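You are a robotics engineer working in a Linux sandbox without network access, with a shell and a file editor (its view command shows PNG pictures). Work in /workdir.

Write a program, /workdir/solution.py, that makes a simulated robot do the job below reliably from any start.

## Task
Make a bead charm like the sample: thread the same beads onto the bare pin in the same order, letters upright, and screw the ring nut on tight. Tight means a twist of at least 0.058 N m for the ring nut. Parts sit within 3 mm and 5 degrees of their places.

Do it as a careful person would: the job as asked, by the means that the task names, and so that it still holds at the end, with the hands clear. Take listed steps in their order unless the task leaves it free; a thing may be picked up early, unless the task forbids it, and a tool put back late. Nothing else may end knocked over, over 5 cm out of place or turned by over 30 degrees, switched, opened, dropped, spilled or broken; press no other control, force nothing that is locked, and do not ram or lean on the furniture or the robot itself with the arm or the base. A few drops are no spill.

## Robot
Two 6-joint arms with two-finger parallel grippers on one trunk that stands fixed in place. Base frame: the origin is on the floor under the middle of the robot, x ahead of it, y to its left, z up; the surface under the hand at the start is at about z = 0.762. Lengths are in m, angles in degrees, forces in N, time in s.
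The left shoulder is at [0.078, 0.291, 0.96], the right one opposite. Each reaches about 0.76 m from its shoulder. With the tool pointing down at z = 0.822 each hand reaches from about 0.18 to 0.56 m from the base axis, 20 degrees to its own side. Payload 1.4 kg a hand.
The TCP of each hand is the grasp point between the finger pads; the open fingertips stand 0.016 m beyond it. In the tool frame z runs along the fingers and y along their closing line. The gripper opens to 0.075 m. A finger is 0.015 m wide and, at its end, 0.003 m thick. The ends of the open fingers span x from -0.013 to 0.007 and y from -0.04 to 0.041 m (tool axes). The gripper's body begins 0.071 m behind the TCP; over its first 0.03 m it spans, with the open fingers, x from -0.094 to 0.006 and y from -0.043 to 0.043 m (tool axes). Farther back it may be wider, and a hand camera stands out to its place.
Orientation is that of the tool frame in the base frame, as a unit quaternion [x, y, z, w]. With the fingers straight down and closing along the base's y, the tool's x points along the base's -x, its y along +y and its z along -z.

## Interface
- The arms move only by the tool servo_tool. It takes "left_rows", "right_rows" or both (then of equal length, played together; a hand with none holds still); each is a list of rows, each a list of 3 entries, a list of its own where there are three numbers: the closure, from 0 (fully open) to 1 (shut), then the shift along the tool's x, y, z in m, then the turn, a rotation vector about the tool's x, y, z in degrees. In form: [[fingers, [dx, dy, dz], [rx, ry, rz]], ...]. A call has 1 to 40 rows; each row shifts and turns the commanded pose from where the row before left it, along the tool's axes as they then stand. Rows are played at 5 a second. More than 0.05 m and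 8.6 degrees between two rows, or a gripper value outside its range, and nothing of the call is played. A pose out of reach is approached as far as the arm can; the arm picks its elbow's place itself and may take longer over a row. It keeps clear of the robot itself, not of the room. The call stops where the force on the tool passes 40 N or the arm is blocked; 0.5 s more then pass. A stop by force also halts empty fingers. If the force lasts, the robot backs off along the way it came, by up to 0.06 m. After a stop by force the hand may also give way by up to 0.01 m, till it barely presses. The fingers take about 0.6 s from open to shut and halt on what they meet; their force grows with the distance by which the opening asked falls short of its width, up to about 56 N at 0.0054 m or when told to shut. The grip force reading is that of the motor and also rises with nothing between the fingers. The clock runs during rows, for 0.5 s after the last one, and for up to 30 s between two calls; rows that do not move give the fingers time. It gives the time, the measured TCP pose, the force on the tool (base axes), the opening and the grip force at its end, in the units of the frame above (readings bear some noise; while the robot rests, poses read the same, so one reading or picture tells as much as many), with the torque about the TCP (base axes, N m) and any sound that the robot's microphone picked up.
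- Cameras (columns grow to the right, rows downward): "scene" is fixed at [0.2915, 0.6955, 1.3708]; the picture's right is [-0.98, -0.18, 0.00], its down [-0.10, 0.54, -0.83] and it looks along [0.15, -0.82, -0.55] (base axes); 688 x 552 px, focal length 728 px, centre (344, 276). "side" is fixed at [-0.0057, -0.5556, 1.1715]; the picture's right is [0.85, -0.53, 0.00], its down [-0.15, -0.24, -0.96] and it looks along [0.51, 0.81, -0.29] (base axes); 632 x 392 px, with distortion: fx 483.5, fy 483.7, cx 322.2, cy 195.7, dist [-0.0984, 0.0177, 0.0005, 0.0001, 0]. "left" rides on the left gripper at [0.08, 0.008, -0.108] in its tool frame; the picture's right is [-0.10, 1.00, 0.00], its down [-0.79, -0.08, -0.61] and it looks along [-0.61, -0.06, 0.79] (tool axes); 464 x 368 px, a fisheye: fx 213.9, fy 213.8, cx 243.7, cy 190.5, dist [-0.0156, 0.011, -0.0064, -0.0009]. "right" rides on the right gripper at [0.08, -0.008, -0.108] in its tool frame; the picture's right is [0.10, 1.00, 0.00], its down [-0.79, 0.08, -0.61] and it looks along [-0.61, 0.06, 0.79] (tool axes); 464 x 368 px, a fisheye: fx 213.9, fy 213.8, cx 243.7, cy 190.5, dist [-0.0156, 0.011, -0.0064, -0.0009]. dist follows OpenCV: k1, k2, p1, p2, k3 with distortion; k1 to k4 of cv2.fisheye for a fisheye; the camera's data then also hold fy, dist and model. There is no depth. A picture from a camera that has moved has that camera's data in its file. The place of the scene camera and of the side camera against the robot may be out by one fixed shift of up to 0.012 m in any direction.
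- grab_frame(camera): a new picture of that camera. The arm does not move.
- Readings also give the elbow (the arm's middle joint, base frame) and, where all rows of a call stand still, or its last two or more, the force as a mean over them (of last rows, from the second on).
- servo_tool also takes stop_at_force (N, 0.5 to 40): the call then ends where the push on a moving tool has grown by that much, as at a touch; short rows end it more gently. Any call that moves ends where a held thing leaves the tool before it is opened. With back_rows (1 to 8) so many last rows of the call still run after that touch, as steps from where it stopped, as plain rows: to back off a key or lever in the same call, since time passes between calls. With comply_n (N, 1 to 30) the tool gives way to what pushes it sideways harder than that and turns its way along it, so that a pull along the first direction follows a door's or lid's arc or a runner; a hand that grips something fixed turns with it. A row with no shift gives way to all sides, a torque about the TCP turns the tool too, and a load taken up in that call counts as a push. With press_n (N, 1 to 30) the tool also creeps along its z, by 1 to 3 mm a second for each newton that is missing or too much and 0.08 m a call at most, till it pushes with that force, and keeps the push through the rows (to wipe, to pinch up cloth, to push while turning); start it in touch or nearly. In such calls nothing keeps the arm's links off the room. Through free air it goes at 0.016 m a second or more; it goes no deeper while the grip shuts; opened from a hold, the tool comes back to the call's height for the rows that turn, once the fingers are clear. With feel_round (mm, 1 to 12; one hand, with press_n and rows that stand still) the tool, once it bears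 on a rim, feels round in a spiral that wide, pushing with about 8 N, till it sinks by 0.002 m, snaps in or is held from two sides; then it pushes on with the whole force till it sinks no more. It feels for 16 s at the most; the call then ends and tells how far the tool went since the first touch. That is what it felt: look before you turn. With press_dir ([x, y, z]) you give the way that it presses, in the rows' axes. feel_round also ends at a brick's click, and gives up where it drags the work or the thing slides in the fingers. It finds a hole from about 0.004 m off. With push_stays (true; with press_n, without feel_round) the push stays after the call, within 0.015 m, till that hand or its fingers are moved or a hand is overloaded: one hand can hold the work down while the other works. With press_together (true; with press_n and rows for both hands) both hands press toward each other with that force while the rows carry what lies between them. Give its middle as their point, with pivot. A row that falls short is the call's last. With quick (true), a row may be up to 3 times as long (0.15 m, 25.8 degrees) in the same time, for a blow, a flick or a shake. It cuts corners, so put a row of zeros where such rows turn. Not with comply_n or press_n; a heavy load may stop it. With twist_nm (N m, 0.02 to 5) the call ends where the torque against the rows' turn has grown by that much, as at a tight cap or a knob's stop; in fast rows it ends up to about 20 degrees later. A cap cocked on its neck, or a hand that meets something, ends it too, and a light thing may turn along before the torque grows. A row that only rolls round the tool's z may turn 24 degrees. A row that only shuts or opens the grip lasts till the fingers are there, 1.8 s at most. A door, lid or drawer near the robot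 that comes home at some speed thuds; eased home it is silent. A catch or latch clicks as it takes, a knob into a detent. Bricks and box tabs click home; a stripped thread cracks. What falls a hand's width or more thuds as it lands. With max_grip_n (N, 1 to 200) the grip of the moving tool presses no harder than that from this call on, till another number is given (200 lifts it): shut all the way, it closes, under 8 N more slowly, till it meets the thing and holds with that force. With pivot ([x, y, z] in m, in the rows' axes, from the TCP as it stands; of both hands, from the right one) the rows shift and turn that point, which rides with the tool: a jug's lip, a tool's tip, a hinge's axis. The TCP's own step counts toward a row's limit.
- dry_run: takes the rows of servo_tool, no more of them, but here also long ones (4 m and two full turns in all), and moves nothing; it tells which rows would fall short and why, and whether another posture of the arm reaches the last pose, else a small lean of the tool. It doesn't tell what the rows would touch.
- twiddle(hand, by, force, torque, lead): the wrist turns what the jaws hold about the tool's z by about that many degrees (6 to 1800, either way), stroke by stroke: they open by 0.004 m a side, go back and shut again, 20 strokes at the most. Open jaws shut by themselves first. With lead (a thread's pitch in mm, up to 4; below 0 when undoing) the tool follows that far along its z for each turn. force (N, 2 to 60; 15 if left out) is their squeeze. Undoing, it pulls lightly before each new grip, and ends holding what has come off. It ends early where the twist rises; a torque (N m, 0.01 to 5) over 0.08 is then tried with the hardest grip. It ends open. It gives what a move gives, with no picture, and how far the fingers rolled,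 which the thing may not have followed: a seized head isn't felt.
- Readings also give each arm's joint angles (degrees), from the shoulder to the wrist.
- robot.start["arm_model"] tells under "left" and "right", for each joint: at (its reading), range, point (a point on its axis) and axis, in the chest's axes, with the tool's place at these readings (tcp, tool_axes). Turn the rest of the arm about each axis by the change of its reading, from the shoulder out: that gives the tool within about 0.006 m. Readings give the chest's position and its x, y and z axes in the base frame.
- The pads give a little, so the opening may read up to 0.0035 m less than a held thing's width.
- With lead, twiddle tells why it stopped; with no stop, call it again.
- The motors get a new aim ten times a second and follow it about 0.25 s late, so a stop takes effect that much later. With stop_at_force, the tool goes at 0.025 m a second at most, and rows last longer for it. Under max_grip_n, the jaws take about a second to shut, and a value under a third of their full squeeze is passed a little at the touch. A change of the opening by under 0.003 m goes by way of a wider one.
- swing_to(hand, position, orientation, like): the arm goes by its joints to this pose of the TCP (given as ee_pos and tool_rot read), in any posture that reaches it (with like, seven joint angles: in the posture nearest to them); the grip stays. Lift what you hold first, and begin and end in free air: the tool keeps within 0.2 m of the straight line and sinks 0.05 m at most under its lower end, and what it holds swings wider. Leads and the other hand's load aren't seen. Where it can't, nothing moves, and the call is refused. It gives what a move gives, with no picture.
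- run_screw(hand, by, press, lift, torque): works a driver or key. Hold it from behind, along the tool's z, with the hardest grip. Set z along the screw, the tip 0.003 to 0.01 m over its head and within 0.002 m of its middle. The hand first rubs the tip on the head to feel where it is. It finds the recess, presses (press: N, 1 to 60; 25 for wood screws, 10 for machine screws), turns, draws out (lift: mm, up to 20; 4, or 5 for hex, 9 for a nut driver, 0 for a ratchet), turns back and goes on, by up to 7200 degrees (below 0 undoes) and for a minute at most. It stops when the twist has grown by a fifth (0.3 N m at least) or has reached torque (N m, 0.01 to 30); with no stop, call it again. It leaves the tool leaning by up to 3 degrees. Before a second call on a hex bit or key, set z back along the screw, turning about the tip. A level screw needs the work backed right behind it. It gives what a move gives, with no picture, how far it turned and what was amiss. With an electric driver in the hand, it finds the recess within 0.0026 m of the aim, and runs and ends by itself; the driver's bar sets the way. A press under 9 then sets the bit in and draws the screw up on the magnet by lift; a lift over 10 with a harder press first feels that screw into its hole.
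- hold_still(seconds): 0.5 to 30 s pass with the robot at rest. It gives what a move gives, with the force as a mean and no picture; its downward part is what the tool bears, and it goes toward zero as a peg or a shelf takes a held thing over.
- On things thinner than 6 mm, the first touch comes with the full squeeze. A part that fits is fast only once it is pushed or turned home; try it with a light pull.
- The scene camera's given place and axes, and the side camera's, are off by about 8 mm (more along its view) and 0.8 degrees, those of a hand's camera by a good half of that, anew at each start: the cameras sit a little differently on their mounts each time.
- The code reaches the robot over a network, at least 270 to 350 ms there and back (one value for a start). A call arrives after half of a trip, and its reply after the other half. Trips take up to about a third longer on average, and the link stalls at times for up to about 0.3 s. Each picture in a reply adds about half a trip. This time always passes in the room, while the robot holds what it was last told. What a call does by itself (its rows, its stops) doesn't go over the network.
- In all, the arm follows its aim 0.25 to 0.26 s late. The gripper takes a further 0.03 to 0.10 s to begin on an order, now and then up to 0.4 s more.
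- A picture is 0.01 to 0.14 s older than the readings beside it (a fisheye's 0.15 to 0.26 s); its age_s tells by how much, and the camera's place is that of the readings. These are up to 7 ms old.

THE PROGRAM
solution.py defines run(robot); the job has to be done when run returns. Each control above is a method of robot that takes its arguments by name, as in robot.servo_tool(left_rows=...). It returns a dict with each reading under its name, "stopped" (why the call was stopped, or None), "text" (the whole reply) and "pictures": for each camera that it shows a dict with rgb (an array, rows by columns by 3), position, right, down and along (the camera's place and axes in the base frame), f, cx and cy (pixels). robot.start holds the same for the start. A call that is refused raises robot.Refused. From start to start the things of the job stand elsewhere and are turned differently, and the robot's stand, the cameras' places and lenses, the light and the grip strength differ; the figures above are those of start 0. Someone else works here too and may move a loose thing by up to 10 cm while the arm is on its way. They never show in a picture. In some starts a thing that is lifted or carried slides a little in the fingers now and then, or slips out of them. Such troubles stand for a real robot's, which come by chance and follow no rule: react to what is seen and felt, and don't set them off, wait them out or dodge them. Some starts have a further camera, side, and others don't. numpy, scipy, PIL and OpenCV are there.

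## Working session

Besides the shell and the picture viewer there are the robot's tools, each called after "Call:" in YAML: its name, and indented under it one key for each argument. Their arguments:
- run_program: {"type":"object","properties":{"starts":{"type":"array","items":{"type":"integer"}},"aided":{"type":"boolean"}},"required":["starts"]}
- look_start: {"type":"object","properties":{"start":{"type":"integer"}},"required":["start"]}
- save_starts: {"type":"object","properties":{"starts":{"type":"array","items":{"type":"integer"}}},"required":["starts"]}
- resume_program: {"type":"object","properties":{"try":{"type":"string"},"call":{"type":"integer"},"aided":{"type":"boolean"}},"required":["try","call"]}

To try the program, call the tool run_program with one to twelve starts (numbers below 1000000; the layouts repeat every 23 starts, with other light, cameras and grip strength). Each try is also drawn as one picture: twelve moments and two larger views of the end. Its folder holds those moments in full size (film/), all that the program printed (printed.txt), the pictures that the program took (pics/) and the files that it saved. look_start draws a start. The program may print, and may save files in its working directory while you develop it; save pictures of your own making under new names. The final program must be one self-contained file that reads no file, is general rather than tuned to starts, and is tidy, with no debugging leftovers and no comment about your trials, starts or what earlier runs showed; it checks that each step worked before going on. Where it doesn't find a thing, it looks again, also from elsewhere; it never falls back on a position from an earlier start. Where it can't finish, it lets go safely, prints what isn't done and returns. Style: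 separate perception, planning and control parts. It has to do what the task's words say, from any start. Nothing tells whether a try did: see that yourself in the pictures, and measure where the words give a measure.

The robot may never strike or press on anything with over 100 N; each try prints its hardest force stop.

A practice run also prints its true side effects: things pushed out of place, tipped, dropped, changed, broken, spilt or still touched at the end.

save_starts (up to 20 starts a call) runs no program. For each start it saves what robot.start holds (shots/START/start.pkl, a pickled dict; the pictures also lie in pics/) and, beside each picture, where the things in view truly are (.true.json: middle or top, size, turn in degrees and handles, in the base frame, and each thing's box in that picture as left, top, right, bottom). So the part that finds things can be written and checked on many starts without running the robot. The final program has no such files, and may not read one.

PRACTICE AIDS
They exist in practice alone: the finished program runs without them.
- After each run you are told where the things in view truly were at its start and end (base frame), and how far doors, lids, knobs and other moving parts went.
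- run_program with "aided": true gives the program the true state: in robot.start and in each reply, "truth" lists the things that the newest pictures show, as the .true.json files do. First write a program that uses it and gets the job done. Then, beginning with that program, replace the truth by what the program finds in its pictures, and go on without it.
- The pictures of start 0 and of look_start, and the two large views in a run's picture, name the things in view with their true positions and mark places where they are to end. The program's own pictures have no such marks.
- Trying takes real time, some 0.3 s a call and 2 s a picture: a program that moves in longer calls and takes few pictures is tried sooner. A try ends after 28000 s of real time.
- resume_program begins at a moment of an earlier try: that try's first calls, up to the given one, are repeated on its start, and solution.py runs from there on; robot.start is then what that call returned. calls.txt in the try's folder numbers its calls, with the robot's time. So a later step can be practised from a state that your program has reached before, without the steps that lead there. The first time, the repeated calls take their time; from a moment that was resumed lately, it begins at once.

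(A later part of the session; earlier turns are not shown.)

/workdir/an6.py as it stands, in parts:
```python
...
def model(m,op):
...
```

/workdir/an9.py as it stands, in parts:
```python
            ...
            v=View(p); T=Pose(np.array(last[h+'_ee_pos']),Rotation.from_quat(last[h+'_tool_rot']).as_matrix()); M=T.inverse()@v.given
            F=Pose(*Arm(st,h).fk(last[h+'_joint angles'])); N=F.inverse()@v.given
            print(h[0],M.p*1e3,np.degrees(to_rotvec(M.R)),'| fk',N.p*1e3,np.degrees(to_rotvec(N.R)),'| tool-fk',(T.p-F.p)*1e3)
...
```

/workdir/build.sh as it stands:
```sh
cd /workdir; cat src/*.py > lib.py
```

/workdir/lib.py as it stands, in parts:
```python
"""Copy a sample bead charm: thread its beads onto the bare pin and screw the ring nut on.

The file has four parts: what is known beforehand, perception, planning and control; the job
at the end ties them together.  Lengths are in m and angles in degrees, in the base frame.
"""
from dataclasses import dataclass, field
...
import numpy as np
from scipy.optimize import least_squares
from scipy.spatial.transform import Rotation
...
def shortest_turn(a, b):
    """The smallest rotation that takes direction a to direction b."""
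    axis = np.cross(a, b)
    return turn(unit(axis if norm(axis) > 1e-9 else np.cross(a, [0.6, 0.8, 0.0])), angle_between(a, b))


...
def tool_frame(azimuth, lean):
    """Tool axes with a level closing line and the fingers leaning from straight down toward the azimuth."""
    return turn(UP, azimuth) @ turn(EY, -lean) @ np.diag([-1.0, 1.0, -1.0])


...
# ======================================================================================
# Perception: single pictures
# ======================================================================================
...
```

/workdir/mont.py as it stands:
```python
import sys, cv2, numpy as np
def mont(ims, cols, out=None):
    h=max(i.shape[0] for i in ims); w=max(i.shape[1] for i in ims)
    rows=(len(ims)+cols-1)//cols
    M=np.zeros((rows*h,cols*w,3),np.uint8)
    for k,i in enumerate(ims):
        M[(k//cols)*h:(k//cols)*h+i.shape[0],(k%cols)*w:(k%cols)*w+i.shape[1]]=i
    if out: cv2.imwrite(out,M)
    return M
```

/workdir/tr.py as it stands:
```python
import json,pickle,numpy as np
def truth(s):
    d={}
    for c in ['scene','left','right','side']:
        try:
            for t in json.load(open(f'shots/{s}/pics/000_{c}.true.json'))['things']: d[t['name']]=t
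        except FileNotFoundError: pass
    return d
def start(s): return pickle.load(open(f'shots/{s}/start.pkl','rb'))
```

```bash
cd /workdir; cat > src/00_head.py <<'E'
"""Copy a sample bead charm: thread its beads onto the bare pin and screw the ring nut on.

The file has four parts: what is known beforehand, perception, planning and control; the job
at the end ties them together.  Lengths are in m and angles in degrees, in the base frame.
"""
from dataclasses import dataclass, field
from itertools import product
from typing import Callable

import cv2
import numpy as np
from scipy import ndimage
from scipy.optimize import least_squares
from scipy.spatial.transform import Rotation

# ======================================================================================
# Geometry
# ======================================================================================

MM = 0.001
EX, EY, UP = np.eye(3)


def unit(v):
    return v / np.maximum(np.linalg.norm(v, axis=-1, keepdims=True), 1e-12)


def norm(v):
    return float(np.linalg.norm(v))


def from_rotvec(v):
    return Rotation.from_rotvec(np.reshape(v, (-1, 3)), degrees=True).as_matrix().reshape(np.shape(v) + (3,))


def to_rotvec(R):
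    return Rotation.from_matrix(R).as_rotvec(degrees=True)


def turn(axis, degrees):
    return from_rotvec(np.multiply.outer(degrees, axis))


def angle_between(a, b):
    return float(np.degrees(np.arccos(np.clip(unit(a) @ unit(b), -1, 1))))


def shortest_turn(a, b):
    """The smallest rotation that takes direction a to direction b."""
    axis = np.cross(a, b)
    return turn(unit(axis if norm(axis) > 1e-9 else np.cross(a, [0.6, 0.8, 0.0])), angle_between(a, b))


def heading(v):
    return float(np.degrees(np.arctan2(v[1], v[0])))


def level(azimuth):
    return turn(UP, azimuth) @ EX


def wrap(angle, period=360.0):
    return (angle + period / 2) % period - period / 2


def tool_frame(azimuth, lean):
    """Tool axes with a level closing line and the fingers leaning from straight down toward the azimuth."""
    return turn(UP, azimuth) @ turn(EY, -np.asarray(lean)) @ np.diag([-1.0, 1.0, -1.0])


@dataclass
class Pose:
    """A place and an orientation, or a stack of them."""
    p: np.ndarray
    R: np.ndarray = field(default_factory=lambda: np.eye(3))

    def __matmul__(self, other):
        return Pose(self.p + (self.R @ other.p[..., None])[..., 0], self.R @ other.R)

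    def __getitem__(self, index):
        return Pose(self.p[index], self.R[index])

    def inverse(self):
        back = np.swapaxes(self.R, -1, -2)
        return Pose(-(back @ self.p[..., None])[..., 0], back)

    def apply(self, points):
        return np.asarray(points) @ np.swapaxes(self.R, -1, -2) + (self.p[:, None] if self.p.ndim > 1 else self.p)

    def shifted(self, by):
        return Pose(self.p + by, self.R)

    def turned(self, R, about):
        return Pose(about + R @ (self.p - about), R @ self.R)

    def toward(self, other, share):
        return Pose(self.p + np.multiply.outer(share, other.p - self.p),
                    turn(to_rotvec(other.R @ self.R.T), share) @ self.R)

    @property
    def axis(self):
        return self.R[..., 2]


E
cat > src/10_known.py <<'E'
# ======================================================================================
# Known beforehand: the kit's parts
# ======================================================================================

TABLE_Z = 0.762
BOARD_Z = TABLE_Z + 6 * MM
HOLE_RADIUS = 3 * MM
PIN_FOOT_Z = TABLE_Z + 24 * MM
PIN_TIP_Z = TABLE_Z + 174 * MM
SAMPLE_FOOT_Z = TABLE_Z + 37 * MM
SAMPLE_TOP_Z = TABLE_Z + 210 * MM


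def rounded_box(*outside, radius):
    """Distance to a box with rounded edges, from the distances beyond its faces."""
    beyond = sum(np.maximum(d + radius, 0) ** 2 for d in outside) ** 0.5
    return beyond + np.minimum(np.maximum.reduce(outside) + radius, 0) - radius


def disc_distance(x, y, z):
    return rounded_box(np.sqrt(x * x + y * y) - 13, np.abs(z) - 6, radius=5.5)


def round_distance(x, y, z):
    return np.maximum(np.sqrt(x * x + y * y + z * z) - 11, np.abs(z) - 9.5)


def barrel_distance(x, y, z):
    return np.maximum(np.sqrt((np.sqrt(x * x + y * y) + 13.5) ** 2 + z * z) - 23, np.abs(z) - 11)


def cube_distance(x, y, z):
    return rounded_box(np.abs(x) - 9, np.abs(y) - 9, np.abs(z) - 9, radius=0.5)


def nut_distance(x, y, z):
    r = np.sqrt(x * x + y * y)
    body = np.maximum.reduce([r - 8, -17.5 - z, z + 3.5, 0.75 * (r - 8) + 0.66 * (z + 8)])
    ring = np.sqrt((np.sqrt(x * x + (z - 6.2) ** 2) - 9.3) ** 2 + y * y) - 2
    return np.minimum(body, ring)


def tip_distance(x, y, z):
    r = np.sqrt(x * x + y * y)
    return np.maximum.reduce([r - 2.5, z, 0.82 * (r - 1.5) + 0.57 * z])


@dataclass(frozen=True, eq=False)
class Shape:
    """A part's form about its middle, with z along its hole; `distance` works in mm."""
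    name: str
    height: float
    width: float
    radius: float
    distance: Callable


DISC = Shape("disc", 12 * MM, 26 * MM, 13.2 * MM, disc_distance)
ROUND = Shape("round", 19 * MM, 22 * MM, 11 * MM, round_distance)
BARREL = Shape("barrel", 22 * MM, 19 * MM, 13 * MM, barrel_distance)
CUBE = Shape("letter", 18 * MM, 18 * MM, 15.5 * MM, cube_distance)
NUT = Shape("nut", 35 * MM, 23 * MM, 19.5 * MM, nut_distance)
TIP = Shape("tip", 24 * MM, 5 * MM, 12 * MM, tip_distance)

# log(R/G), log(B/G) and log brightness, each against that of the table top
COLOURS = {
    "black": (-0.22, 0.31, -0.85), "white": (-0.23, 0.27, 0.45), "teal": (-1.02, 0.27, -0.50),
    "green": (-0.76, -0.28, -0.30), "yellow": (-0.11, -0.66, 0.10), "orange": (0.28, -0.34, -0.15),
    "pink": (0.18, 0.48, 0.15), "purple": (0.13, 0.88, -0.20), "red": (0.69, 0.40, -0.35),
    "blue": (-0.65, 0.90, -0.50), "gold": (0.06, -0.55, -0.20),
}
WOOD, BOARD, PAPER = (0.0, 0.0, 0.0), (-0.27, 0.35, 0.0), (-0.14, 0.39, 0.48)
HUES = {name: ("warm" if name in ("yellow", "orange", "gold") else name) for name in COLOURS}

# The strokes of each letter, in mm from the middle of a face
LETTERS = {
    "A": [[(-4.2, -5), (0, 5), (4.2, -5)], [(-2.5, -2), (2.5, -2)]],
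    "E": [[(3.5, 5), (-3, 5), (-3, -5), (3.5, -5)], [(-3, 0), (3, 0)]],
    "K": [[(-3.5, 5), (-3.5, -5)], [(3.5, 5), (-2.5, 0), (4, -5)]],
    "M": [[(-4.2, -5), (-4.2, 5), (0, -2.5), (4.2, 5), (4.2, -5)]],
    "T": [[(-4, 5), (4, 5)], [(0, 5), (0, -5)]],
}


@dataclass(frozen=True, eq=False)
class Kind:
    colour: str
    shape: Shape
    letter: str = ""

    def __str__(self):
        return "ring nut" if self.shape is NUT else f"{self.colour} {self.shape.name} bead"


BEADS = [
    Kind("black", DISC), Kind("white", DISC), Kind("yellow", DISC), Kind("teal", BARREL), Kind("blue", BARREL),
    Kind("purple", ROUND), Kind("red", ROUND), Kind("pink", CUBE, "M"), Kind("orange", CUBE, "A"),
    Kind("yellow", CUBE, "K"), Kind("green", CUBE, "E"), Kind("white", CUBE, "T"),
]
RING_NUT = Kind("gold", NUT)
PIN_TIP = Kind("white", TIP)


E
cat > src/12_arm.py <<'E'
# ======================================================================================
# Known beforehand: the robot's arms and hands
# ======================================================================================

SIDES = {"left": 1, "right": -1}
FULL_OPENING = 75 * MM
FINGER_FRONT = 6 * MM
FINGER_Z = MM * np.array([16, 8, 0, -8, -16, -24, -32, -42, -55])
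FINGER_BACK = MM * np.array([-3.4, -13.1, -21.3, -28.5, -37, -48, -62, -94, -94])
FINGER_THICKNESS = MM * np.array([2.8, 4.2, 5.7, 6.9, 9.6, 13.1, 16.4, 20.6, 25])
FINGER_CORNER = np.array([FINGER_FRONT, 0, FINGER_Z[0]])


def finger_sections(opening, z):
    """The corners (inner front, outer front, inner back) of both fingers at the depths z, in tool axes."""
    back, thickness = (np.interp(-z, -FINGER_Z, row) for row in (FINGER_BACK, FINGER_THICKNESS))
    front, inner = np.full_like(z, FINGER_FRONT), np.full_like(z, opening / 2)
    corners = np.array([[front, inner, z], [front, inner + thickness, z], [back, inner, z]]).transpose(0, 2, 1)
    return np.array([corners, corners * (1, -1, 1)])


class Linkage:
    """One arm's kinematics: base yaw, three pitch joints, wrist yaw and tool roll."""
    AXES = np.array([UP, EY, EY, EY, EX, UP])
    LINKS = np.array([[0.02, 0, 0], [0, 0, 0.264], [-0.06, 0, 0.245], [0, 0, 0.074], [0, 0, 0], [0.044, 0, 0.1662]])
    LIMITS = np.array([[-140, 140], [-88, 118], [2, 175], [-88, 88], [-88, 88], [-118, 118]])
    MASSES = np.array([0, 1.4, 1.0, 0.45, 0.35, 0.6])

    def __init__(self, base):
        self.base = base

    def chain(self, joints):
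        """The tool's pose, and a point on each joint's axis and that axis."""
        joints = np.asarray(joints, float)
        pose, pivots, axes = Pose(np.broadcast_to(self.base, joints.shape[:-1] + (3,))), [], []
        for index, (axis, link) in enumerate(zip(self.AXES, self.LINKS)):
            R = pose.R @ turn(axis, joints[..., index])
            pivots.append(pose.p)
            axes.append(R @ axis)
            pose = Pose(pose.p + R @ link, R)
        return pose, np.stack(pivots, -2), np.stack(axes, -2)

    def tool(self, joints):
        return self.chain(joints)[0]

    def joints(self, tool):
        wrist = tool.p - tool.R @ self.LINKS[5] - self.base
        yaw = np.degrees(np.arctan2(wrist[..., 1], wrist[..., 0]))
        R = turn(UP, -yaw) @ tool.R
        pitch = np.arctan2(R[..., 0, 2], R[..., 2, 2]) % (2 * np.pi)
        out = np.hypot(wrist[..., 0], wrist[..., 1]) - self.LINKS[0, 0] - self.LINKS[3, 2] * np.sin(pitch)
        up = wrist[..., 2] - self.LINKS[3, 2] * np.cos(pitch)
        upper, fore = norm(self.LINKS[1]), norm(self.LINKS[2])
        bend = np.arccos(np.clip((out ** 2 + up ** 2 - upper ** 2 - fore ** 2) / (2 * upper * fore), -1, 1))
        shoulder = np.arctan2(out, up) - np.arctan2(fore * np.sin(bend), upper + fore * np.cos(bend))
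        elbow = bend - np.arctan2(self.LINKS[2, 0], self.LINKS[2, 2])
        rest = [shoulder, elbow, pitch - shoulder - elbow, -np.arcsin(np.clip(R[..., 1, 2], -1, 1)),
                np.arctan2(R[..., 1, 0], R[..., 1, 1])]
        return np.stack([yaw, *np.degrees(rest)], -1)

    def leeway(self, joints):
        """Degrees left to the nearest joint limit or to the stretched elbow."""
        to_limits = np.minimum(joints - self.LIMITS[:, 0], self.LIMITS[:, 1] - joints).min(-1)
        return np.minimum(to_limits, (joints[..., 2] - 24) / 2)

    def gravity_torques(self, joints):
        tool, pivots, axes = self.chain(joints)
        middles = (pivots + np.concatenate([pivots[..., 1:, :], (tool.p - 0.04 * tool.axis)[..., None, :]], -2)) / 2
        beyond = np.triu(np.ones((6, 6))) * self.MASSES
        moments = beyond @ middles - beyond.sum(1)[:, None] * pivots
        return np.sum(np.cross(moments, -9.81 * UP) * axes, -1)


E
cat > src/20_view.py <<'E'
# ======================================================================================
# Perception: single pictures
# ======================================================================================

def step(x):
    return np.clip(0.5 + x / 2, 0, 1).astype(np.float32)


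def grown(mask, pixels):
    disc = cv2.getStructuringElement(cv2.MORPH_ELLIPSE, (2 * pixels + 1, 2 * pixels + 1))
    return cv2.dilate(mask.astype(np.uint8), disc) > 0


def sample(image, pixels):
    flat = np.ascontiguousarray(pixels, np.float32).reshape(-1, 2)
    padded = np.resize(flat, (-(-len(flat) // 1000), 1000, 2))
    values = cv2.remap(image, padded, None, cv2.INTER_LINEAR, borderMode=cv2.BORDER_REPLICATE)
    return values.reshape(-1, *image.shape[2:])[:len(flat)].reshape(pixels.shape[:-1] + image.shape[2:])


def tones_of(rgb):
    log = np.log(np.maximum(rgb, 0) + 8)
    return np.stack([log[..., 0] - log[..., 1], log[..., 2] - log[..., 1], log.mean(-1)], -1)


class View:
    """One picture of a hand's camera, with its lens, its colours and the best estimate of its pose."""

    def __init__(self, picture, opening):
        self.rgb = np.asarray(picture["rgb"], np.float32)
        self.focal = np.array([picture["f"], picture.get("fy", picture["f"])])
        self.centre = np.array([picture["cx"], picture["cy"]]) - 0.5
        self.fisheye = picture.get("model") == "fisheye"
        self.dist = np.asarray(picture.get("dist", np.zeros(4)))
        axes = np.array([picture["right"], picture["down"], picture["along"]]).T
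        self.pose = Pose(np.array(picture["position"]), from_rotvec(to_rotvec(axes)))
        self.opening = opening
        self.clear = self.shows(np.dstack(np.indices(self.rgb.shape[:2])[::-1]))
        tones = tones_of(cv2.GaussianBlur(self.rgb, (0, 0), 0.5))
        red, blue, bright = tones.transpose(2, 0, 1)
        wood = (red > 0.14) & (red < 0.45) & (blue < -0.15) & (blue > -0.55) & (bright > 4.0)
        self.wood_tone = np.median(tones[wood], axis=0) if wood.sum() > 1500 else np.float32([0.24, -0.30, 4.9])
        self.tones = tones - self.wood_tone

    def _bend(self, r):
        k, r2 = self.dist, r * r
        return 1 + r2 * (k[0] + r2 * (k[1] + self.fisheye * r2 * (k[2] + r2 * k[3])))

    def project(self, points, pose=None):
        pose = pose or self.pose
        v = (np.asarray(points) - pose.p) @ pose.R
        off = np.maximum(np.hypot(v[..., 0], v[..., 1]), 1e-9)
        angle = np.minimum(np.arctan2(off, v[..., 2]), 1.5)
        r = angle if self.fisheye else np.minimum(np.tan(angle), 2)
        return self.centre + self.focal * v[..., :2] * (r * self._bend(r) / off)[..., None]

    def rays(self, pixels):
        """Directions in the camera's own axes."""
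        m = (np.asarray(pixels, float) - self.centre) / self.focal
        bent = r = np.maximum(np.linalg.norm(m, axis=-1, keepdims=True), 1e-9)
        for _ in range(5):
            r = bent / self._bend(r)
        angle = r if self.fisheye else np.arctan(r)
        return np.concatenate([m / bent * np.sin(angle), np.cos(angle)], -1)

    def at_height(self, ray, z):
        direction = self.pose.R @ ray
        return self.pose.p + direction * (z - self.pose.p[2]) / min(direction[2], -1e-3)

    def scale(self, point):
        """Pixels per metre at a point."""
        return self.focal[0] / norm(point - self.pose.p)

    def shows(self, pixels, margin=2.0):
        height, width = self.rgb.shape[:2]
        inside = np.all((pixels >= margin) & (pixels <= (width - 1 - margin, height - 1 - margin)), axis=-1)
        return inside & (np.linalg.norm((pixels - self.centre) / self.focal, axis=-1) < 1.06 - margin / self.focal[0])

    def is_clear(self, pixels):
        return sample(self.clear.astype(np.float32), pixels) > 0.99

    def hide_hand(self, mount):
        """Leave out the pixels that the camera's own hand covers."""
        covered = np.zeros(self.rgb.shape[:2], np.uint8)
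        pieces = [finger[:, k:k + 2].reshape(-1, 3) for finger in finger_sections(self.opening, FINGER_Z)
                  for k in range(len(FINGER_Z) - 1)]
        pieces.append(MM * np.array(list(product((-94, 8), np.linspace(-58, 58, 7), (-52, -100, -200)))))
        for piece in pieces:
            outline = cv2.convexHull(np.round(16 * self.project(piece, mount)).astype(np.int32))
            cv2.fillConvexPoly(covered, outline, 1, shift=4)
        self.clear &= ~grown(covered, 2)

    def likeness(self, hue):
        """For each pixel, from 0 to 1, how much it looks like the hue and unlike its possible surroundings."""
        chroma, bright = self.tones[..., :2], self.tones[..., 2]
        if hue in ("black", "white", "board"):
            own = np.float32(COLOURS.get(hue, BOARD)[:2])
            neutral = step((0.2 - np.linalg.norm(chroma - own, axis=-1)) / 0.08)
            not_pink = step((0.1 - (chroma - own) @ np.float32([0.7, 0.7])) / 0.04)
            return neutral * {"black": step((-0.45 - bright) / 0.15), "white": step((bright - 0.14) / 0.12) * not_pink,
                              "board": step((0.33 - np.abs(bright + 0.1)) / 0.08)}[hue]
        if hue == "wood":
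            return step((0.15 - np.linalg.norm(chroma, axis=-1)) / 0.05) * step((bright + 0.55) / 0.1)
        rivals = [WOOD, BOARD, PAPER] + [tone for name, tone in COLOURS.items() if HUES[name] != hue]
        rate = np.zeros_like(bright)
        for own in (np.float32(tone[:2]) for name, tone in COLOURS.items() if HUES[name] == hue):
            gaps = own - np.float32(rivals)[:, :2]
            normals = gaps / np.sum(gaps * gaps, axis=1, keepdims=True)
            nearest = (normals @ chroma.reshape(-1, 2).T - (normals @ own)[:, None]).min(0)
            rate = np.maximum(rate, step((nearest.reshape(rate.shape) + 0.5) / 0.25))
        return rate


@dataclass(eq=False)
class Blob:
    """A patch of one hue that has about a bead's size."""
    hue: str
    ray: np.ndarray
    spread: float
    wood: float
    board: float
    dark: float


def find_blobs(view):
    grounds = [view.likeness(name) for name in ("wood", "board")] + [step((-0.3 - view.tones[..., 2]) / 0.1)]
    blobs = []
    for hue in sorted(set(HUES.values())):
        likeness = view.likeness(hue)
        mask = cv2.morphologyEx(((likeness > 0.5) & view.clear).astype(np.uint8), cv2.MORPH_CLOSE, np.ones((3, 3)))
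        for contour in cv2.findContours(mask, cv2.RETR_EXTERNAL, cv2.CHAIN_APPROX_SIMPLE)[0]:
            x, y, width, height = cv2.boundingRect(contour)
            if not (3 <= min(width, height) and max(width, height) <= min(80, 3.5 * min(width, height))):
                continue
            window = np.s_[max(y - 6, 0):y + height + 6, max(x - 6, 0):x + width + 6]
            corner = np.array([window[1].start, window[0].start])
            body = cv2.fillConvexPoly(np.zeros_like(mask[window]), cv2.convexHull(contour - corner), 1) > 0
            fringe = grown(body, 1)
            if not view.clear[window][fringe].all():
                continue
            weights = np.where(~grown(~body, 1), 1, likeness[window])[fringe]
            ray = unit(weights @ view.rays(np.argwhere(fringe)[:, ::-1] + corner))
            ring = grown(body, 5) & ~grown(body, 2) & view.clear[window]
            if ring.any():
                blobs.append(Blob(hue, ray, np.sqrt(weights.sum()) / view.focal[0],
                                  *(float(ground[window][ring].mean()) for ground in grounds)))
    return blobs


def find_dark_edges(view, pixels, normals, reach):
    """Search along each outward normal for the edge of a dark thing; gives the edges and how clear they are."""
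    steps = np.arange(-reach - 2.5, reach + 2.6, 0.5)
    bright = sample(view.tones[..., 2], pixels[:, None] + steps[:, None] * normals[:, None])
    means = ndimage.uniform_filter1d(bright, 3, axis=1)
    inside, outside, middles = means[:, 1:-7], means[:, 7:-1], steps[4:-4]
    rise = np.maximum(outside - inside, 0)
    clarity = step((-0.3 - inside) / 0.15) * (1 - 0.85 * step((-0.3 - outside) / 0.15)) * rise / (rise + 0.09)
    best = np.argmax(clarity * (1 - 0.3 * (middles / reach) ** 2), axis=1)
    offsets = middles[best]
    for _ in range(2):
        fine = offsets[:, None] + np.arange(-2, 2.1, 0.5)
        grey = sample(view.rgb, pixels[:, None] + fine[..., None] * normals[:, None]).sum(-1)
        slope = np.maximum(np.diff(grey, axis=1), 0) ** 2 + 1e-9
        offsets = (slope * (fine[:, 1:] - 0.25)).sum(1) / slope.sum(1)
    return pixels + offsets[:, None] * normals, clarity[np.arange(len(best)), best]


def finger_edges(opening):
    """Points on the fingers' outlines as the hand's camera sees them, with each one's run and outward side."""
    depths = np.linspace(14, -22, 19) * MM
    here, further = finger_sections(opening, depths), finger_sections(opening, depths - MM)
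    points, runs, outward = [], [], []
    for side, finger, next_finger in zip((1, -1), here, further):
        end = np.tile(FINGER_CORNER + side * (opening / 2 + 2 * MM) * EY, (3, 1))
        points += [finger[1], finger[2], end]
        runs += [next_finger[1], next_finger[2], end + MM * EY]
        outward += [finger[1] + side * MM * EY, finger[2] - side * MM * EY, end + MM * UP]
    return np.vstack(points), np.vstack(runs), np.vstack(outward)


def fit_mount(views, given):
    """Where the camera truly sits on its hand, from the outline of the fingers."""
    def mount(error):
        return Pose(given.p + error[:3] * MM, from_rotvec(error[3:]) @ given.R)

    outlines, error = [finger_edges(view.opening) for view in views], np.zeros(6)
    for reach in (18, 12, 7, 4, 3, 2):
        found = []
        for view, outline in zip(views, outlines):
            pixels, run, outward = (view.project(points, mount(error)) for points in outline)
            normals = unit(run - pixels)[:, ::-1] * (1, -1)
            normals *= np.sign(np.sum((outward - pixels) * normals, axis=1, keepdims=True))
            edges, clarity = find_dark_edges(view, pixels, normals, reach)
            found.append((view, outline[0], edges, normals * (clarity * (clarity > 0.4) / (0.1 * reach + 0.1))[:, None]))

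        def misfit(trial):
            rows = [np.sum((view.project(points, mount(trial)) - edges) * normals, axis=1)
                    for view, points, edges, normals in found]
            return np.concatenate(rows + [trial / (5, 5, 5, 0.3, 0.3, 0.3)])

        error = least_squares(misfit, error, loss="soft_l1").x
    return mount(error)


E
cat > src/30_gauge.py <<'E'
# ======================================================================================
# Perception: the arms' true poses and the landmarks' places, from all pictures together
# ======================================================================================

class ArmModel:
    """How a hand's true pose follows from its joint readings.

    The errors are: joint offsets, joint flex under gravity, a turn and a shift of the tool, and a shift of the base.
    """
    SPREAD = np.r_[[2.5] * 6, 0.01, 0.3, 0.4, 0.8, 0.8, 0.8, [0.7] * 3, [1.5 * MM] * 3, MM, MM, 3 * MM]
    PLAY = np.array([0.10, 0.10, 0.12, 0.20, 0.20, 0.25])

    def __init__(self, linkage, mount, slots):
        self.linkage, self.mount, self.slots = linkage, mount, slots
        self.errors = np.zeros(len(self.SPREAD))

    def _bent(self, joints):
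        return self.errors[:6] + self.errors[6:12] * self.linkage.gravity_torques(joints)

    def _tool_error(self):
        return Pose(self.errors[15:18], from_rotvec(self.errors[12:15]))

    def chain(self, joints, play=0.0):
        tool, pivots, axes = self.linkage.chain(joints + self._bent(joints) + play)
        return (tool @ self._tool_error()).shifted(self.errors[18:]), pivots + self.errors[18:], axes

    def hand(self, joints, play=0.0):
        return self.chain(joints, play)[0]

    def joints(self, hand, play=0.0):
        """The readings at which the hand truly has this pose."""
        true = self.linkage.joints(hand.shifted(-self.errors[18:]) @ self._tool_error().inverse()) - play
        return true - self._bent(true - self._bent(true))


@dataclass(eq=False)
class Landmark:
    slots: np.ndarray
    place: np.ndarray
    expected: np.ndarray
    spread: np.ndarray


@dataclass(eq=False)
class Shot:
    """A picture with the readings at which it was taken and what has been recognised in it."""
    arm: ArmModel
    view: View
    joints: np.ndarray
    blobs: list = field(default_factory=list)
    play: np.ndarray = field(default_factory=lambda: np.zeros(6))
    sightings: dict = field(default_factory=dict)
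    equations: tuple = None

    @property
    def hand(self):
        return self.arm.hand(self.joints, self.play)

    def refresh(self):
        self.view.pose = self.hand @ self.arm.mount

    def sight(self, landmark, point, across, along=np.inf):
        """Note that the landmark shows at this point in the camera's axes, give or take so much."""
        weights = shortest_turn(UP, point).T / np.array([across, across, along])[:, None]
        self.sightings[landmark] = point, weights


class Gauge:
    """Least-squares adjustment of the arms' errors and the landmarks' places."""

    def __init__(self):
        self.size, self.arms, self.landmarks, self.shots = 0, [], [], []

    def _slots(self, count):
        self.size += count
        return np.arange(self.size - count, self.size)

    def add_arm(self, linkage, mount):
        self.arms.append(ArmModel(linkage, mount, self._slots(len(ArmModel.SPREAD))))
        return self.arms[-1]

    def add_landmark(self, place, spread):
        self.landmarks.append(Landmark(self._slots(3), np.array(place), np.array(place), np.array(spread)))
        return self.landmarks[-1]

    def adjust(self, shots, tolerances=(6, 3, 2)):
        """Work the given shots in anew, doubting sightings that are off by more than so many spreads."""
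        for tolerance in tolerances:
            plays = [(shot, self._linearise(shot, tolerance)) for shot in shots]
            values = self._solve()
            for shot, play in plays:
                shot.play = play(values)
        for shot in shots:
            shot.refresh()

    def _solve(self):
        matrix, vector = np.zeros((self.size, self.size)), np.zeros(self.size)
        for arm in self.arms:
            matrix[arm.slots, arm.slots] = arm.SPREAD ** -2
        for mark in self.landmarks:
            weights = 1 / (mark.spread ** 2 + (mark.place - mark.expected) ** 2 / 2)
            matrix[mark.slots, mark.slots], vector[mark.slots] = weights, weights * mark.expected
        for slots, block, part in (shot.equations for shot in self.shots if shot.equations):
            matrix[np.ix_(slots, slots)] += block
            vector[slots] += part
        values = np.linalg.solve(matrix, vector)
        for arm in self.arms:
            arm.errors = values[arm.slots]
        for mark in self.landmarks:
            mark.place = values[mark.slots]
        return values

    @staticmethod
    def _linearise(shot, tolerance):
        """Store the shot's normal equations with its joint play eliminated; gives a function for that play."""
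        arm, marks = shot.arm, list(shot.sightings)
        if not marks:
            shot.equations = None
            return lambda values: np.zeros(6)
        hand, pivots, axes = arm.chain(shot.joints, shot.play)
        camera = hand @ arm.mount
        places = np.array([mark.place for mark in marks])
        points, weights = (np.array(column) for column in zip(*shot.sightings.values()))
        misfit = np.einsum("nij,nj->ni", weights, camera.inverse().apply(places) - points)
        trust = (1 + np.sum(misfit ** 2, axis=1) / tolerance ** 2) ** -0.5
        by_place = weights @ camera.R.T * trust[:, None, None]
        axes, pivots = np.vstack([axes, hand.R.T]), np.vstack([pivots, np.tile(hand.p, (3, 1))])
        by_turn = -np.einsum("nij,nkj->nik", by_place, np.cross(np.radians(axes), places[:, None] - pivots))
        by_play = by_turn[..., :6].reshape(-1, 6)
        slopes = np.hstack([by_play, by_play * arm.linkage.gravity_torques(shot.joints), by_turn[..., 6:].reshape(-1, 3),
                            -(by_place @ hand.R).reshape(-1, 3), -by_place.reshape(-1, 3), block_diag(*by_place)])
        wanted = slopes @ np.r_[arm.errors, places.ravel()] + by_play @ shot.play - (misfit * trust[:, None]).ravel()
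        firmness = np.linalg.inv(np.eye(len(wanted)) + (by_play * arm.PLAY ** 2) @ by_play.T)
        slots = np.concatenate([arm.slots] + [mark.slots for mark in marks])
        shot.equations = slots, slopes.T @ firmness @ slopes, slopes.T @ firmness @ wanted
        return lambda values: arm.PLAY ** 2 * (by_play.T @ firmness @ (wanted - slopes @ values[slots]))


E
sed -i 's/^from scipy.optimize import least_squares/from scipy.linalg import block_diag\nfrom scipy.optimize import least_squares/' src/00_head.py
cat > src/50_control.py <<'E'
# ======================================================================================
# Control
# ======================================================================================

def read_pose(reply, side):
    return Pose(np.array(reply[f"{side}_ee_pos"]), Rotation.from_quat(reply[f"{side}_tool_rot"]).as_matrix())


class Hand:
    """Moves one hand to true poses, making up for the arm's errors and for the friction in its joints."""
    FRICTION = np.array([0.15, 0.65, 0.6, 0.65, 0.4, 0.15])
    ROW_SHIFT, ROW_TURN, CALL_ROWS = 0.04, 7.0, 38

    def __init__(self, robot, side, gauge):
        self.robot, self.side, self.gauge = robot, side, gauge
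        start = robot.start
        self.linkage = Linkage(np.array(start["chest position"]) + (0.06, 0.3 * SIDES[side], 0))
        camera = View(start["pictures"][side], FULL_OPENING).pose
        self.model = gauge.add_arm(self.linkage, read_pose(start, side).inverse() @ camera)
        self.reply = start
        self.joints = self.linkage.joints(read_pose(start, side))
        self.lead = np.zeros(6)
        self.play = np.zeros(6)
        self.closure = 0.0

    @property
    def pose(self):
        return self.model.hand(self.joints, self.play)

    @property
    def opening(self):
        return self.reply[f"{self.side}_opening"]

    def _note(self, reply, commanded):
        """Take in a reply; `lead` is how far each joint's command stands ahead of it."""
        joints = self.linkage.joints(read_pose(reply, self.side))
        self.play = self.play * np.exp(-(joints - self.joints) ** 2 / 15 ** 2)
        self.reply, self.joints = reply, joints
        self.lead = np.clip(commanded - joints, -self.FRICTION, self.FRICTION)

    def _rows(self, commands):
        poses = self.linkage.tool(commands)
        steps = poses[:-1].inverse() @ poses[1:]
        return [[self.closure, shift.tolist(), rotation.tolist()] for shift, rotation in zip(steps.p, to_rotvec(steps.R))]

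    def follow(self, path, speed=1.0, **options):
        """Run through a dense path of joint readings; gives why it stopped early, or None."""
        path = np.vstack([self.joints, path])
        poses = self.linkage.tool(path)
        steps = poses[:-1].inverse() @ poses[1:]
        rows = np.maximum(np.linalg.norm(steps.p, axis=1) / self.ROW_SHIFT,
                          np.linalg.norm(to_rotvec(steps.R), axis=1) / self.ROW_TURN) / speed
        along = np.r_[0, np.cumsum(rows + 1e-9)]
        ramp = [share for share in (0.15, 0.5) if along[-1] > 4 * share]
        shares = np.r_[ramp[1:], np.ones(max(int(np.ceil(along[-1] - sum(ramp + ramp[1:]))), 1)), ramp[::-1]]
        marks = np.r_[0, np.cumsum(shares)] * along[-1] / shares.sum()
        aims = np.column_stack([np.interp(marks, along, column) for column in path.T])
        leads = [self.lead]
        for change in np.diff(aims, axis=0):
            leads.append(np.clip(leads[-1] + np.sign(change) * np.maximum(np.abs(change) - 0.04, 0) * 12,
                                 -self.FRICTION, self.FRICTION))
        commands = aims + leads
        for first in range(0, len(commands) - 1, self.CALL_ROWS):
            chunk = commands[first:first + self.CALL_ROWS + 1]
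            reply = self.robot.servo_tool(**{f"{self.side}_rows": self._rows(chunk)}, **options)
            self._note(reply, chunk[-1])
            if reply["stopped"]:
                return reply["stopped"]
        return None

    def travel(self, waypoints, **options):
        """Go through waypoints given as joint readings."""
        corners = np.vstack([self.joints, waypoints])
        return self.follow(np.vstack([np.linspace(a, b, 20)[1:] for a, b in zip(corners, corners[1:])]), **options)

    def move(self, target, **options):
        """Take the hand to a true pose along a straight line."""
        line = self.pose.toward(target, np.linspace(0, 1, 12)[1:])
        return self.follow(self.model.joints(line, self.play), **options)

    def set_fingers(self, opening, rows=1, **options):
        self.closure = float(np.clip(1 - opening / FULL_OPENING, 0, 1))
        reply = self.robot.servo_tool(**{f"{self.side}_rows": [[self.closure, [0, 0, 0], [0, 0, 0]]] * rows}, **options)
        self._note(reply, self.joints + self.lead)

    def shoot(self):
        view = View(self.robot.grab_frame(camera=self.side)["pictures"][self.side], self.opening)
        shot = Shot(self.model, view, self.joints, play=self.play)
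        shot.refresh()
        return shot


E
sh build.sh; cat > t2.py <<'E'
from lib import *
from tr import *
import time
np.set_printoptions(precision=3,suppress=True,linewidth=170)
st=start(4)
class R: start=st
g=Gauge()
for s in SIDES:
    h=Hand(R,s,g); print(h.joints,st[s+'_joint angles'],h.pose.p,st[s+'_ee_pos'],h.linkage.gravity_torques(h.joints))
    h.model.errors=np.random.randn(21)*h.model.SPREAD
    q=h.joints+np.random.randn(4,6)*5; print(np.abs(h.model.joints(h.model.hand(q))-q).max())
    t=time.time(); v=View(st['pictures'][s],0.075); m=fit_mount([v],h.model.mount); print((m.p-h.model.mount.p)*1e3,time.time()-t)
    v.hide_hand(m); t=time.time(); B=find_blobs(v); print(len(B),time.time()-t)
    im=v.rgb.copy(); im[~v.clear]*=(1,.4,.4); im=cv2.resize(im[...,::-1].astype(np.uint8),None,fx=1.5,fy=1.5)
    for b in B: cv2.putText(im,b.hue[:2],tuple((v.project(b.ray,Pose(np.zeros(3)))*1.5).astype(int)),0,.4,(0,255,0))
    cv2.imwrite(f'v/{s}.png',im)
from mont import mont
mont([cv2.imread(f'v/{s}.png') for s in SIDES],2,'v/h.png')
E
python t2.py
```

```text
[-12.535   9.07   85.031  85.463  -0.684 -12.532] [12.6, 9.0, 0.0, 85.1, 85.4, 90.7, 12.6] [0.321 0.234 1.022] [0.321, 0.234, 1.0224] [ 0.     5.783  4.518 -0.117 -0.024 -0.001]
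0.003039314123390646
[-6.009  3.253  7.194] 0.07829403877258301
25 0.22656702995300293
[ 0.402 26.547 93.336 58.972 -0.689 -0.508] [0.3, 26.6, 0.0, 93.2, 59.1, 89.3, -0.5] [ 0.401 -0.296  0.885] [0.401, -0.2962, 0.8851] [ 0.     8.     4.412 -0.105  0.003 -0.002]
0.004700655289553879
[-1.802  9.493  4.982] 0.0708456039428711
14 0.1261584758758545
```

View /workdir/v/h.png

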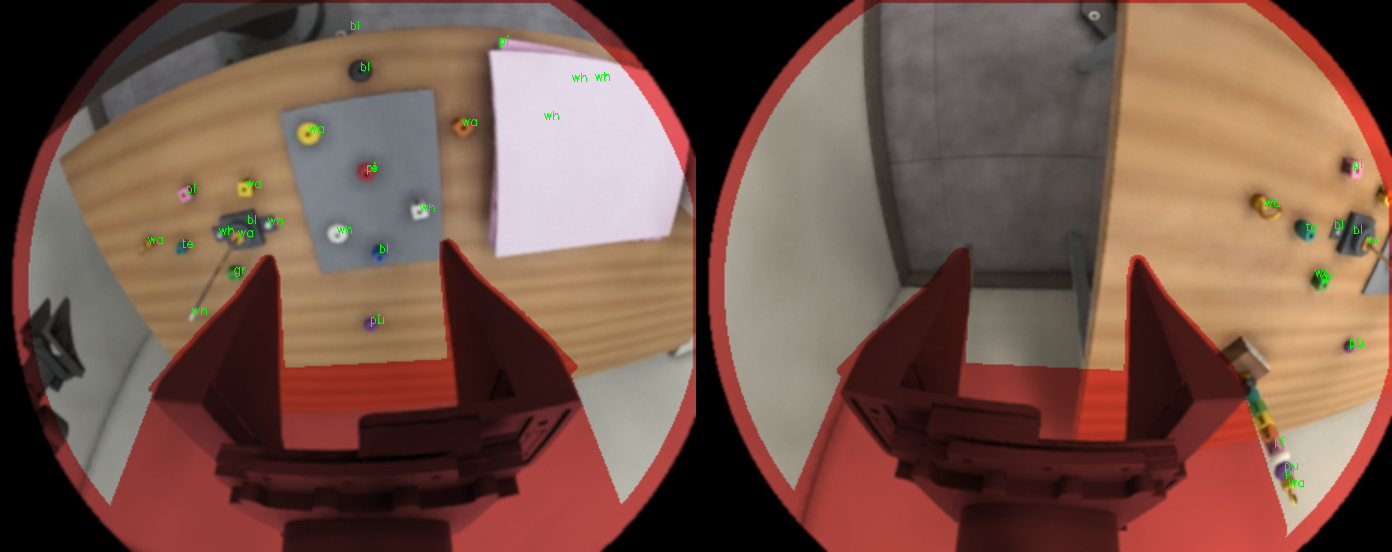

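```bash
cd /workdir; sed -i 's/np.linspace(-58, 58, 7), (-52, -100, -200)/np.linspace(-54, 54, 7), (-66, -100, -200)/' src/20_view.py
cat > src/40_plan.py <<'E'
# ======================================================================================
# Planning
# ======================================================================================

def hand_balls(opening):
    """Balls that fill the hand, as rows of x, y, z and radius in tool axes; the finger ends come first."""
    balls = []
    for z, count in ((14, 3), (10, 3), (5, 4), (-1, 4), (-8, 4), (-17, 4), (-28, 4), (-42, 5)):
        back, thickness = (np.interp(-z * MM, -FINGER_Z, row) for row in (FINGER_BACK, FINGER_THICKNESS))
        radius = thickness / 2 + 0.4 * MM
        balls += [(x, side * (opening + thickness) / 2, z * MM, radius) for side in (1, -1)
                  for x in np.linspace(FINGER_FRONT - radius, back + radius, count)]
    body = [(x, y, -76, 26) for x in (-70, -44, -18) for y in (-28, 0, 28)]
    body += [(-44, 0, z, 33) for z in (-115, -145, -175)] + [(-90, 0, -175, 32), (80, 0, -108, 25)]
    body += [(x, 0, -112, 13) for x in (0, 20, 40, 58)]
    return np.vstack([balls, MM * np.array(body)])


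FINGER_END_BALLS = 28


class Obstacles:
    """Everything standing on the table: upright posts, and slabs of any outline."""

    def __init__(self, posts, slabs):
        self.posts = np.array(posts, np.float32).reshape(-1, 4)
        self.slabs = slabs

    def gaps(self, centres, radii):
        """The least gap from a set of balls to the posts and to each slab."""
        centres = centres.astype(np.float32)
        x, y, z = (centres[..., k, None] for k in range(3))
        beside = np.hypot(x - self.posts[:, 0], y - self.posts[:, 1]) - self.posts[:, 2]
        distances = [self._distance(beside, z - self.posts[:, 3]).min(-1)]
        distances += [self._distance(sample(outline, chart_cells(centres)), z[..., 0] - top) for outline, top in self.slabs]
        return np.stack([(distance - radii).min(-1) for distance in distances], -1)

    @staticmethod
    def _distance(beside, above):
        return np.hypot(np.maximum(beside, 0), np.maximum(above, 0)) + np.minimum(np.maximum(beside, above), 0)

    def arm_gaps(self, arm, joints, opening, load=None):
        """Gaps of the finger ends, and of the rest of the arm with its load, for a stack of joint readings."""
        hand, pivots, _ = arm.chain(joints)
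        balls = hand_balls(opening)
        if load is not None:
            balls = np.vstack([balls, load])
        links = [pivots[:, 4], pivots[:, 3]] + [pivots[:, 3] + share * (pivots[:, 2] - pivots[:, 3]) for share in (0.2, 0.4, 0.6)]
        centres = np.concatenate([hand.apply(balls[:, :3]), np.stack(links, 1)], axis=1)
        radii = np.r_[balls[:, 3], [42 * MM] * len(links)]
        ends, rest = np.s_[:FINGER_END_BALLS], np.s_[FINGER_END_BALLS:]
        above_table = (centres[:, rest, 2] - radii[rest]).min(1) - TABLE_Z
        return self.gaps(centres[:, ends], radii[ends]), np.c_[self.gaps(centres[:, rest], radii[rest]), above_table]


def shortfall(value, wanted):
    return np.maximum(1 - value / wanted, 0) ** 2


def plan_route(arm, obstacles, start, goal, opening, load=None):
    """Waypoints in joint readings that lead clear of everything from start to goal."""
    def detours(joints):
        pose = arm.hand(joints)
        azimuth, high = heading(np.cross(pose.R[:, 1], UP)), np.r_[pose.p[:2], max(pose.p[2], CRUISE_Z)]
        poses = [pose.shifted(lift * UP) for lift in (0.05, 0.12)] + [pose.shifted(0.03 * UP - 0.08 * pose.axis)]
        poses += [Pose(high, R) for R in (pose.R, tool_frame(azimuth, 35), tool_frame(joints[0], 55))]
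        poses += [Pose(np.r_[(arm.linkage.base + out * level(joints[0]))[:2], z], tool_frame(joints[0], lean))
                  for out, z, lean in ((0.22, CRUISE_Z, 15), (0.35, CRUISE_Z + 0.04, 40))]
        return [joints] + [q for q in map(arm.joints, poses) if arm.linkage.leeway(q) > 2]

    ends = arm.hand(np.array([start, goal])).p

    def cost(a, b):
        span = np.abs(b - a).max()
        path = np.linspace(a, b, int(span / 2.5) + 2)
        gaps = np.hstack(obstacles.arm_gaps(arm, path, opening, load)).min(1)
        from_ends = np.linalg.norm(arm.hand(path).p[:, None] - ends, axis=-1).min(1)
        return span / 100 + 30 * shortfall(gaps, np.minimum(0.004 + 0.3 * from_ends, 0.025)).max() if span else 0.0

    direct = cost(start, goal)
    if direct < np.abs(goal - start).max() / 100 + 0.1:
        return [goal]
    firsts = sorted(((cost(start, q), q) for q in detours(start)), key=lambda pair: pair[0])
    lasts = sorted(((cost(q, goal), q) for q in detours(goal)), key=lambda pair: pair[0])
    best, route = direct, [goal]
    for (to_first, first), (from_last, last) in product(firsts, lasts):
        if to_first + from_last + np.abs(last - first).max() / 100 < best:
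            total = to_first + cost(first, last) + from_last
            if total < best:
                best, route = total, [first, last, goal]
    return route


def pinch_point(lean, height):
    """The middle of the pads at so much above their lowest corner, in the axes of a leaning tool."""
    R = tool_frame(0, lean)
    outline = (np.c_[np.r_[FINGER_FRONT, FINGER_FRONT, FINGER_BACK[:5]], np.zeros(7), np.r_[-0.03, FINGER_Z[0], FINGER_Z[:5]]]) @ R.T
    lowest = np.argmin(outline[:, 2])
    z = outline[lowest, 2] + height
    near, far = outline[:lowest + 1][::-1], outline[lowest:]
    return np.array([(np.interp(z, near[:, 2], near[:, 0]) + np.interp(z, far[:, 2], far[:, 0])) / 2, 0, z]) @ R


E
cat > src/32_chart.py <<'E'
# ======================================================================================
# Perception: the table and what stands on it
# ======================================================================================

CHART_CORNER, CHART_CELL, CHART_SIZE = np.array([0.10, -0.50]), 2.5 * MM, (480, 320)


def chart_cells(points):
    return (points[..., :2] - CHART_CORNER) / CHART_CELL


def chart_points(z):
    rows, columns = np.indices(CHART_SIZE)
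    return np.dstack([CHART_CORNER[0] + CHART_CELL * columns, CHART_CORNER[1] + CHART_CELL * rows, np.full(CHART_SIZE, z)])


def distance_to(region):
    """For each cell of the chart the distance to the region, negative inside it."""
    outside, inside = (cv2.distanceTransform(m.astype(np.uint8), cv2.DIST_L2, 5) for m in (~region, region))
    return CHART_CELL * np.clip(np.where(region, 0.5 - inside, outside - 0.5), -400, 400)


E
sed -i 's/^SAMPLE_TOP_Z = .*/&\nCRUISE_Z = TABLE_Z + 270 * MM/' src/10_known.py
mkdir -p dev; cat > dev/log.py <<'E'


import pickle as _pickle
np.set_printoptions(precision=4, suppress=True, linewidth=170)
class Tap:
    """records every call"""
    def __init__(s, robot):
        s._r = robot; s.start = robot.start; s.Refused = robot.Refused; s.log = [('start', {}, robot.start, '')]; s.tag = ''
        s.truth = {t['name']: t for t in robot.start.get('truth', [])}
    def __getattr__(s, name):
        f = getattr(s._r, name)
        def call(**kw):
            r = f(**kw); s.log.append((name, kw, r, s.tag))
            for t in r.get('truth', []) or []: s.truth[t['name']] = t
            return r
        return call
    def save(s):
        out = []
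        for n, kw, r, tag in s.log:
            r = dict(r); r['pictures'] = {c: dict(p, rgb=cv2.imencode('.png', np.asarray(p['rgb']))[1]) for c, p in r.get('pictures', {}).items()}
            out.append((n, kw, r, tag))
        _pickle.dump(out, open('log.pkl', 'wb'))
E
cat > dev/e3.py <<'E'

SURVEY = [(0.30, 0.28, -10, 10, 75), (0.30, 0.10, -20, 14, 30), (0.42, 0.08, -5, 35, 75), (0.38, 0.15, 30, 32, 10),
          (0.46, 0.30, -5, 35, 50), (0.44, 0.28, -65, 35, 75)]
def run(robot):
    robot = Tap(robot)
    try: go(robot)
    finally: robot.save()
def go(robot):
    g = Gauge(); H = {s: Hand(robot, s, g) for s in SIDES}
    def park(h): return h.model.joints(Pose(np.array([0.28, 0.32 * SIDES[h.side], CRUISE_Z]), tool_frame(0, 15)))
    for h in H.values():
        p = h.pose
        if p.p[2] < 1.0: h.move(Pose(np.r_[p.p[:2], CRUISE_Z], tool_frame(h.joints[0], 32)))
    for h in H.values(): h.travel([park(h)])
    robot.tag = 'survey'
    for s, h in H.items():
        for x, y, az, lean, op in SURVEY:
            q = h.model.joints(Pose(np.array([x, y * SIDES[s], CRUISE_Z]), tool_frame(az * SIDES[s], lean)))
            h.closure = 1 - op / 75; r = h.travel([q]); h.shoot()
            print(s, 'lee %.0f' % h.linkage.leeway(q), (q - h.joints).round(2), r)
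        h.closure = 0; h.travel([park(h)])
    T = robot.truth
    posts = []
    for n, t in T.items():
        c = t['centre']
        if n == 'sample charm': posts += [(c[0], c[1], 0.05, 0.79), (c[0], c[1], 0.015, 0.975)]
        elif n == 'charm pin': posts += [(c[0], c[1], 0.04, 0.787), (c[0], c[1], 0.004, 0.94)]
        elif n != 'bead board': posts += [(c[0], c[1], 0.013, t['foot_top_z'][1])]
    P = chart_points(0); b = T['bead board']['centre']
    ob = Obstacles(posts, [(distance_to(P[..., 1] > b[1] + 0.125), 0.82)])
    for s, h in H.items():
        for n, t in sorted(T.items(), key=lambda nt: nt[1]['centre'][1] * -SIDES[s]):
            c = np.array(t['centre'])
            if n in ('bead board', 'sample charm', 'charm pin', 'red round bead', 'blue barrel bead') or (c[1] > 0.02) != (s == 'left'): continue
            az, lean = [a.ravel() for a in np.meshgrid(np.arange(-100, 101, 10), np.arange(20, 61, 5))]
            q = h.model.joints(Pose(np.tile(c + (0, 0, 0.055), (len(az), 1)), tool_frame(az, lean)))
            gaps = np.hstack(ob.arm_gaps(h.model, q, 0.05)).min(1)
            cost = 30 * shortfall(gaps, 0.03) + 30 * shortfall(h.linkage.leeway(q), 5) + ((lean - 35) / 15) ** 2 + ((az - q[:, 0]) / 50) ** 2
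            k = np.argmin(cost)
            if gaps[k] < 0.015: print('skip', n, gaps[k]); continue
            robot.tag = 'look ' + n; h.closure = 1 - 50 / 75
            r = h.travel(plan_route(h.model, ob, h.joints, q[k], 0.05)); h.shoot()
            print(s, n, az[k], lean[k], 'gap %.3f' % gaps[k], (q[k] - h.joints).round(2), r)
        robot.tag = 'tip'
        for az, lean in ((0, 40), (-45 * SIDES[s], 33)):
            q = h.model.joints(Pose(np.array(T['charm pin']['centre']) + (0, 0, 0.13), tool_frame(az, lean)))
            if h.linkage.leeway(q) > 2:
                h.closure = 1 - 22 / 75; r = h.travel(plan_route(h.model, ob, h.joints, q, 0.03)); h.shoot(); print('tip', (q - h.joints).round(2), r)
        if s == 'right':
            robot.tag = 'sample'; c = np.array(T['sample charm']['centre']); az = heading(c - h.linkage.base)
            q = h.model.joints(Pose(np.r_[(c - 0.10 * level(az))[:2], 1.0], tool_frame(az, 40)))
            h.closure = 0; r = h.travel(plan_route(h.model, ob, h.joints, q, 0.075)); h.shoot(); print('sample', h.linkage.leeway(q), r)
        h.travel(plan_route(h.model, ob, h.joints, park(h), 0.05))
E
cat > mk.sh <<'E'
cd /workdir; cat src/*.py > lib.py; cat lib.py dev/log.py dev/$1.py > solution.py
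E
cat > fake.py <<'E'
"""kinematic stand-in for the robot: checks that a program runs"""
import sys,time,numpy as np
from scipy.spatial.transform import Rotation as Ro
from tr import *
class Fake:
    class Refused(Exception): pass
    def __init__(s,n):
        s.start=start(n); s.start['truth']=list(truth(n).values()); s.r=dict(s.start); s.n=0; s.rows=0
    def servo_tool(s,left_rows=None,right_rows=None,**kw):
        s.r=dict(s.r,stopped=None,pictures={}); s.n+=1
        for h,rows in (('left',left_rows),('right',right_rows)):
            if not rows: continue
            assert len(rows)<=40; s.rows+=len(rows)
            p=np.array(s.r[h+'_ee_pos']);R=Ro.from_quat(s.r[h+'_tool_rot'])
            for g,d,w in rows:
                assert np.linalg.norm(d)<=.05 and np.linalg.norm(w)<=8.6,(d,w)
                p=p+R.apply(d);R=R*Ro.from_rotvec(w,degrees=True)
            s.r[h+'_ee_pos']=p;s.r[h+'_tool_rot']=R.as_quat();s.r[h+'_opening']=.075*(1-g)
        return s.r
    def grab_frame(s,camera): return dict(pictures={camera:s.start['pictures'][camera]})
if __name__=='__main__':
    import solution
    f=Fake(int(sys.argv[1])); t=time.time(); solution.run(f); print(f.n,f.rows,time.time()-t)
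E
sh mk.sh e3; python fake.py 5; rm -f log.pkl
```

```text
left lee 10 [ 0.15 -0.65  0.6  -0.65  0.4  -0.  ] None
left lee 13 [ 0.15 -0.65  0.6   0.65  0.4   0.15] None
left lee 28 [-0.15 -0.65  0.6   0.65  0.4   0.15] None
left lee 17 [-0.15  0.65 -0.6  -0.65  0.4   0.15] None
left lee 33 [-0.15  0.65 -0.6   0.65 -0.4  -0.15] None
left lee 13 [-0.15 -0.65  0.6  -0.65 -0.4  -0.15] None
right lee 10 [-0.15 -0.65  0.6  -0.65 -0.4  -0.15] None
right lee 13 [-0.15 -0.65  0.6   0.65 -0.4  -0.15] None
right lee 28 [ 0.15 -0.65  0.6   0.65 -0.4  -0.15] None
right lee 17 [ 0.15  0.65 -0.6  -0.65 -0.4  -0.15] None
right lee 33 [ 0.15  0.65 -0.6   0.65  0.4   0.15] None
right lee 13 [ 0.15 -0.65  0.6  -0.65  0.4   0.15] NoneTraceback (most recent call last):
  File "/workdir/fake.py", line 23, in <module>
    f=Fake(int(sys.argv[1])); t=time.time(); solution.run(f); print(f.n,f.rows,time.time()-t)
                                             ~~~~~~~~~~~~^^^
  File "/workdir/solution.py", line 869, in run
    try: go(robot)
         ~~^^^^^^^
  File "/workdir/solution.py", line 892, in go
    P = chart_points(0); b = T['bead board']['centre']
                             ~^^^^^^^^^^^^^^
KeyError: 'bead board'
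```

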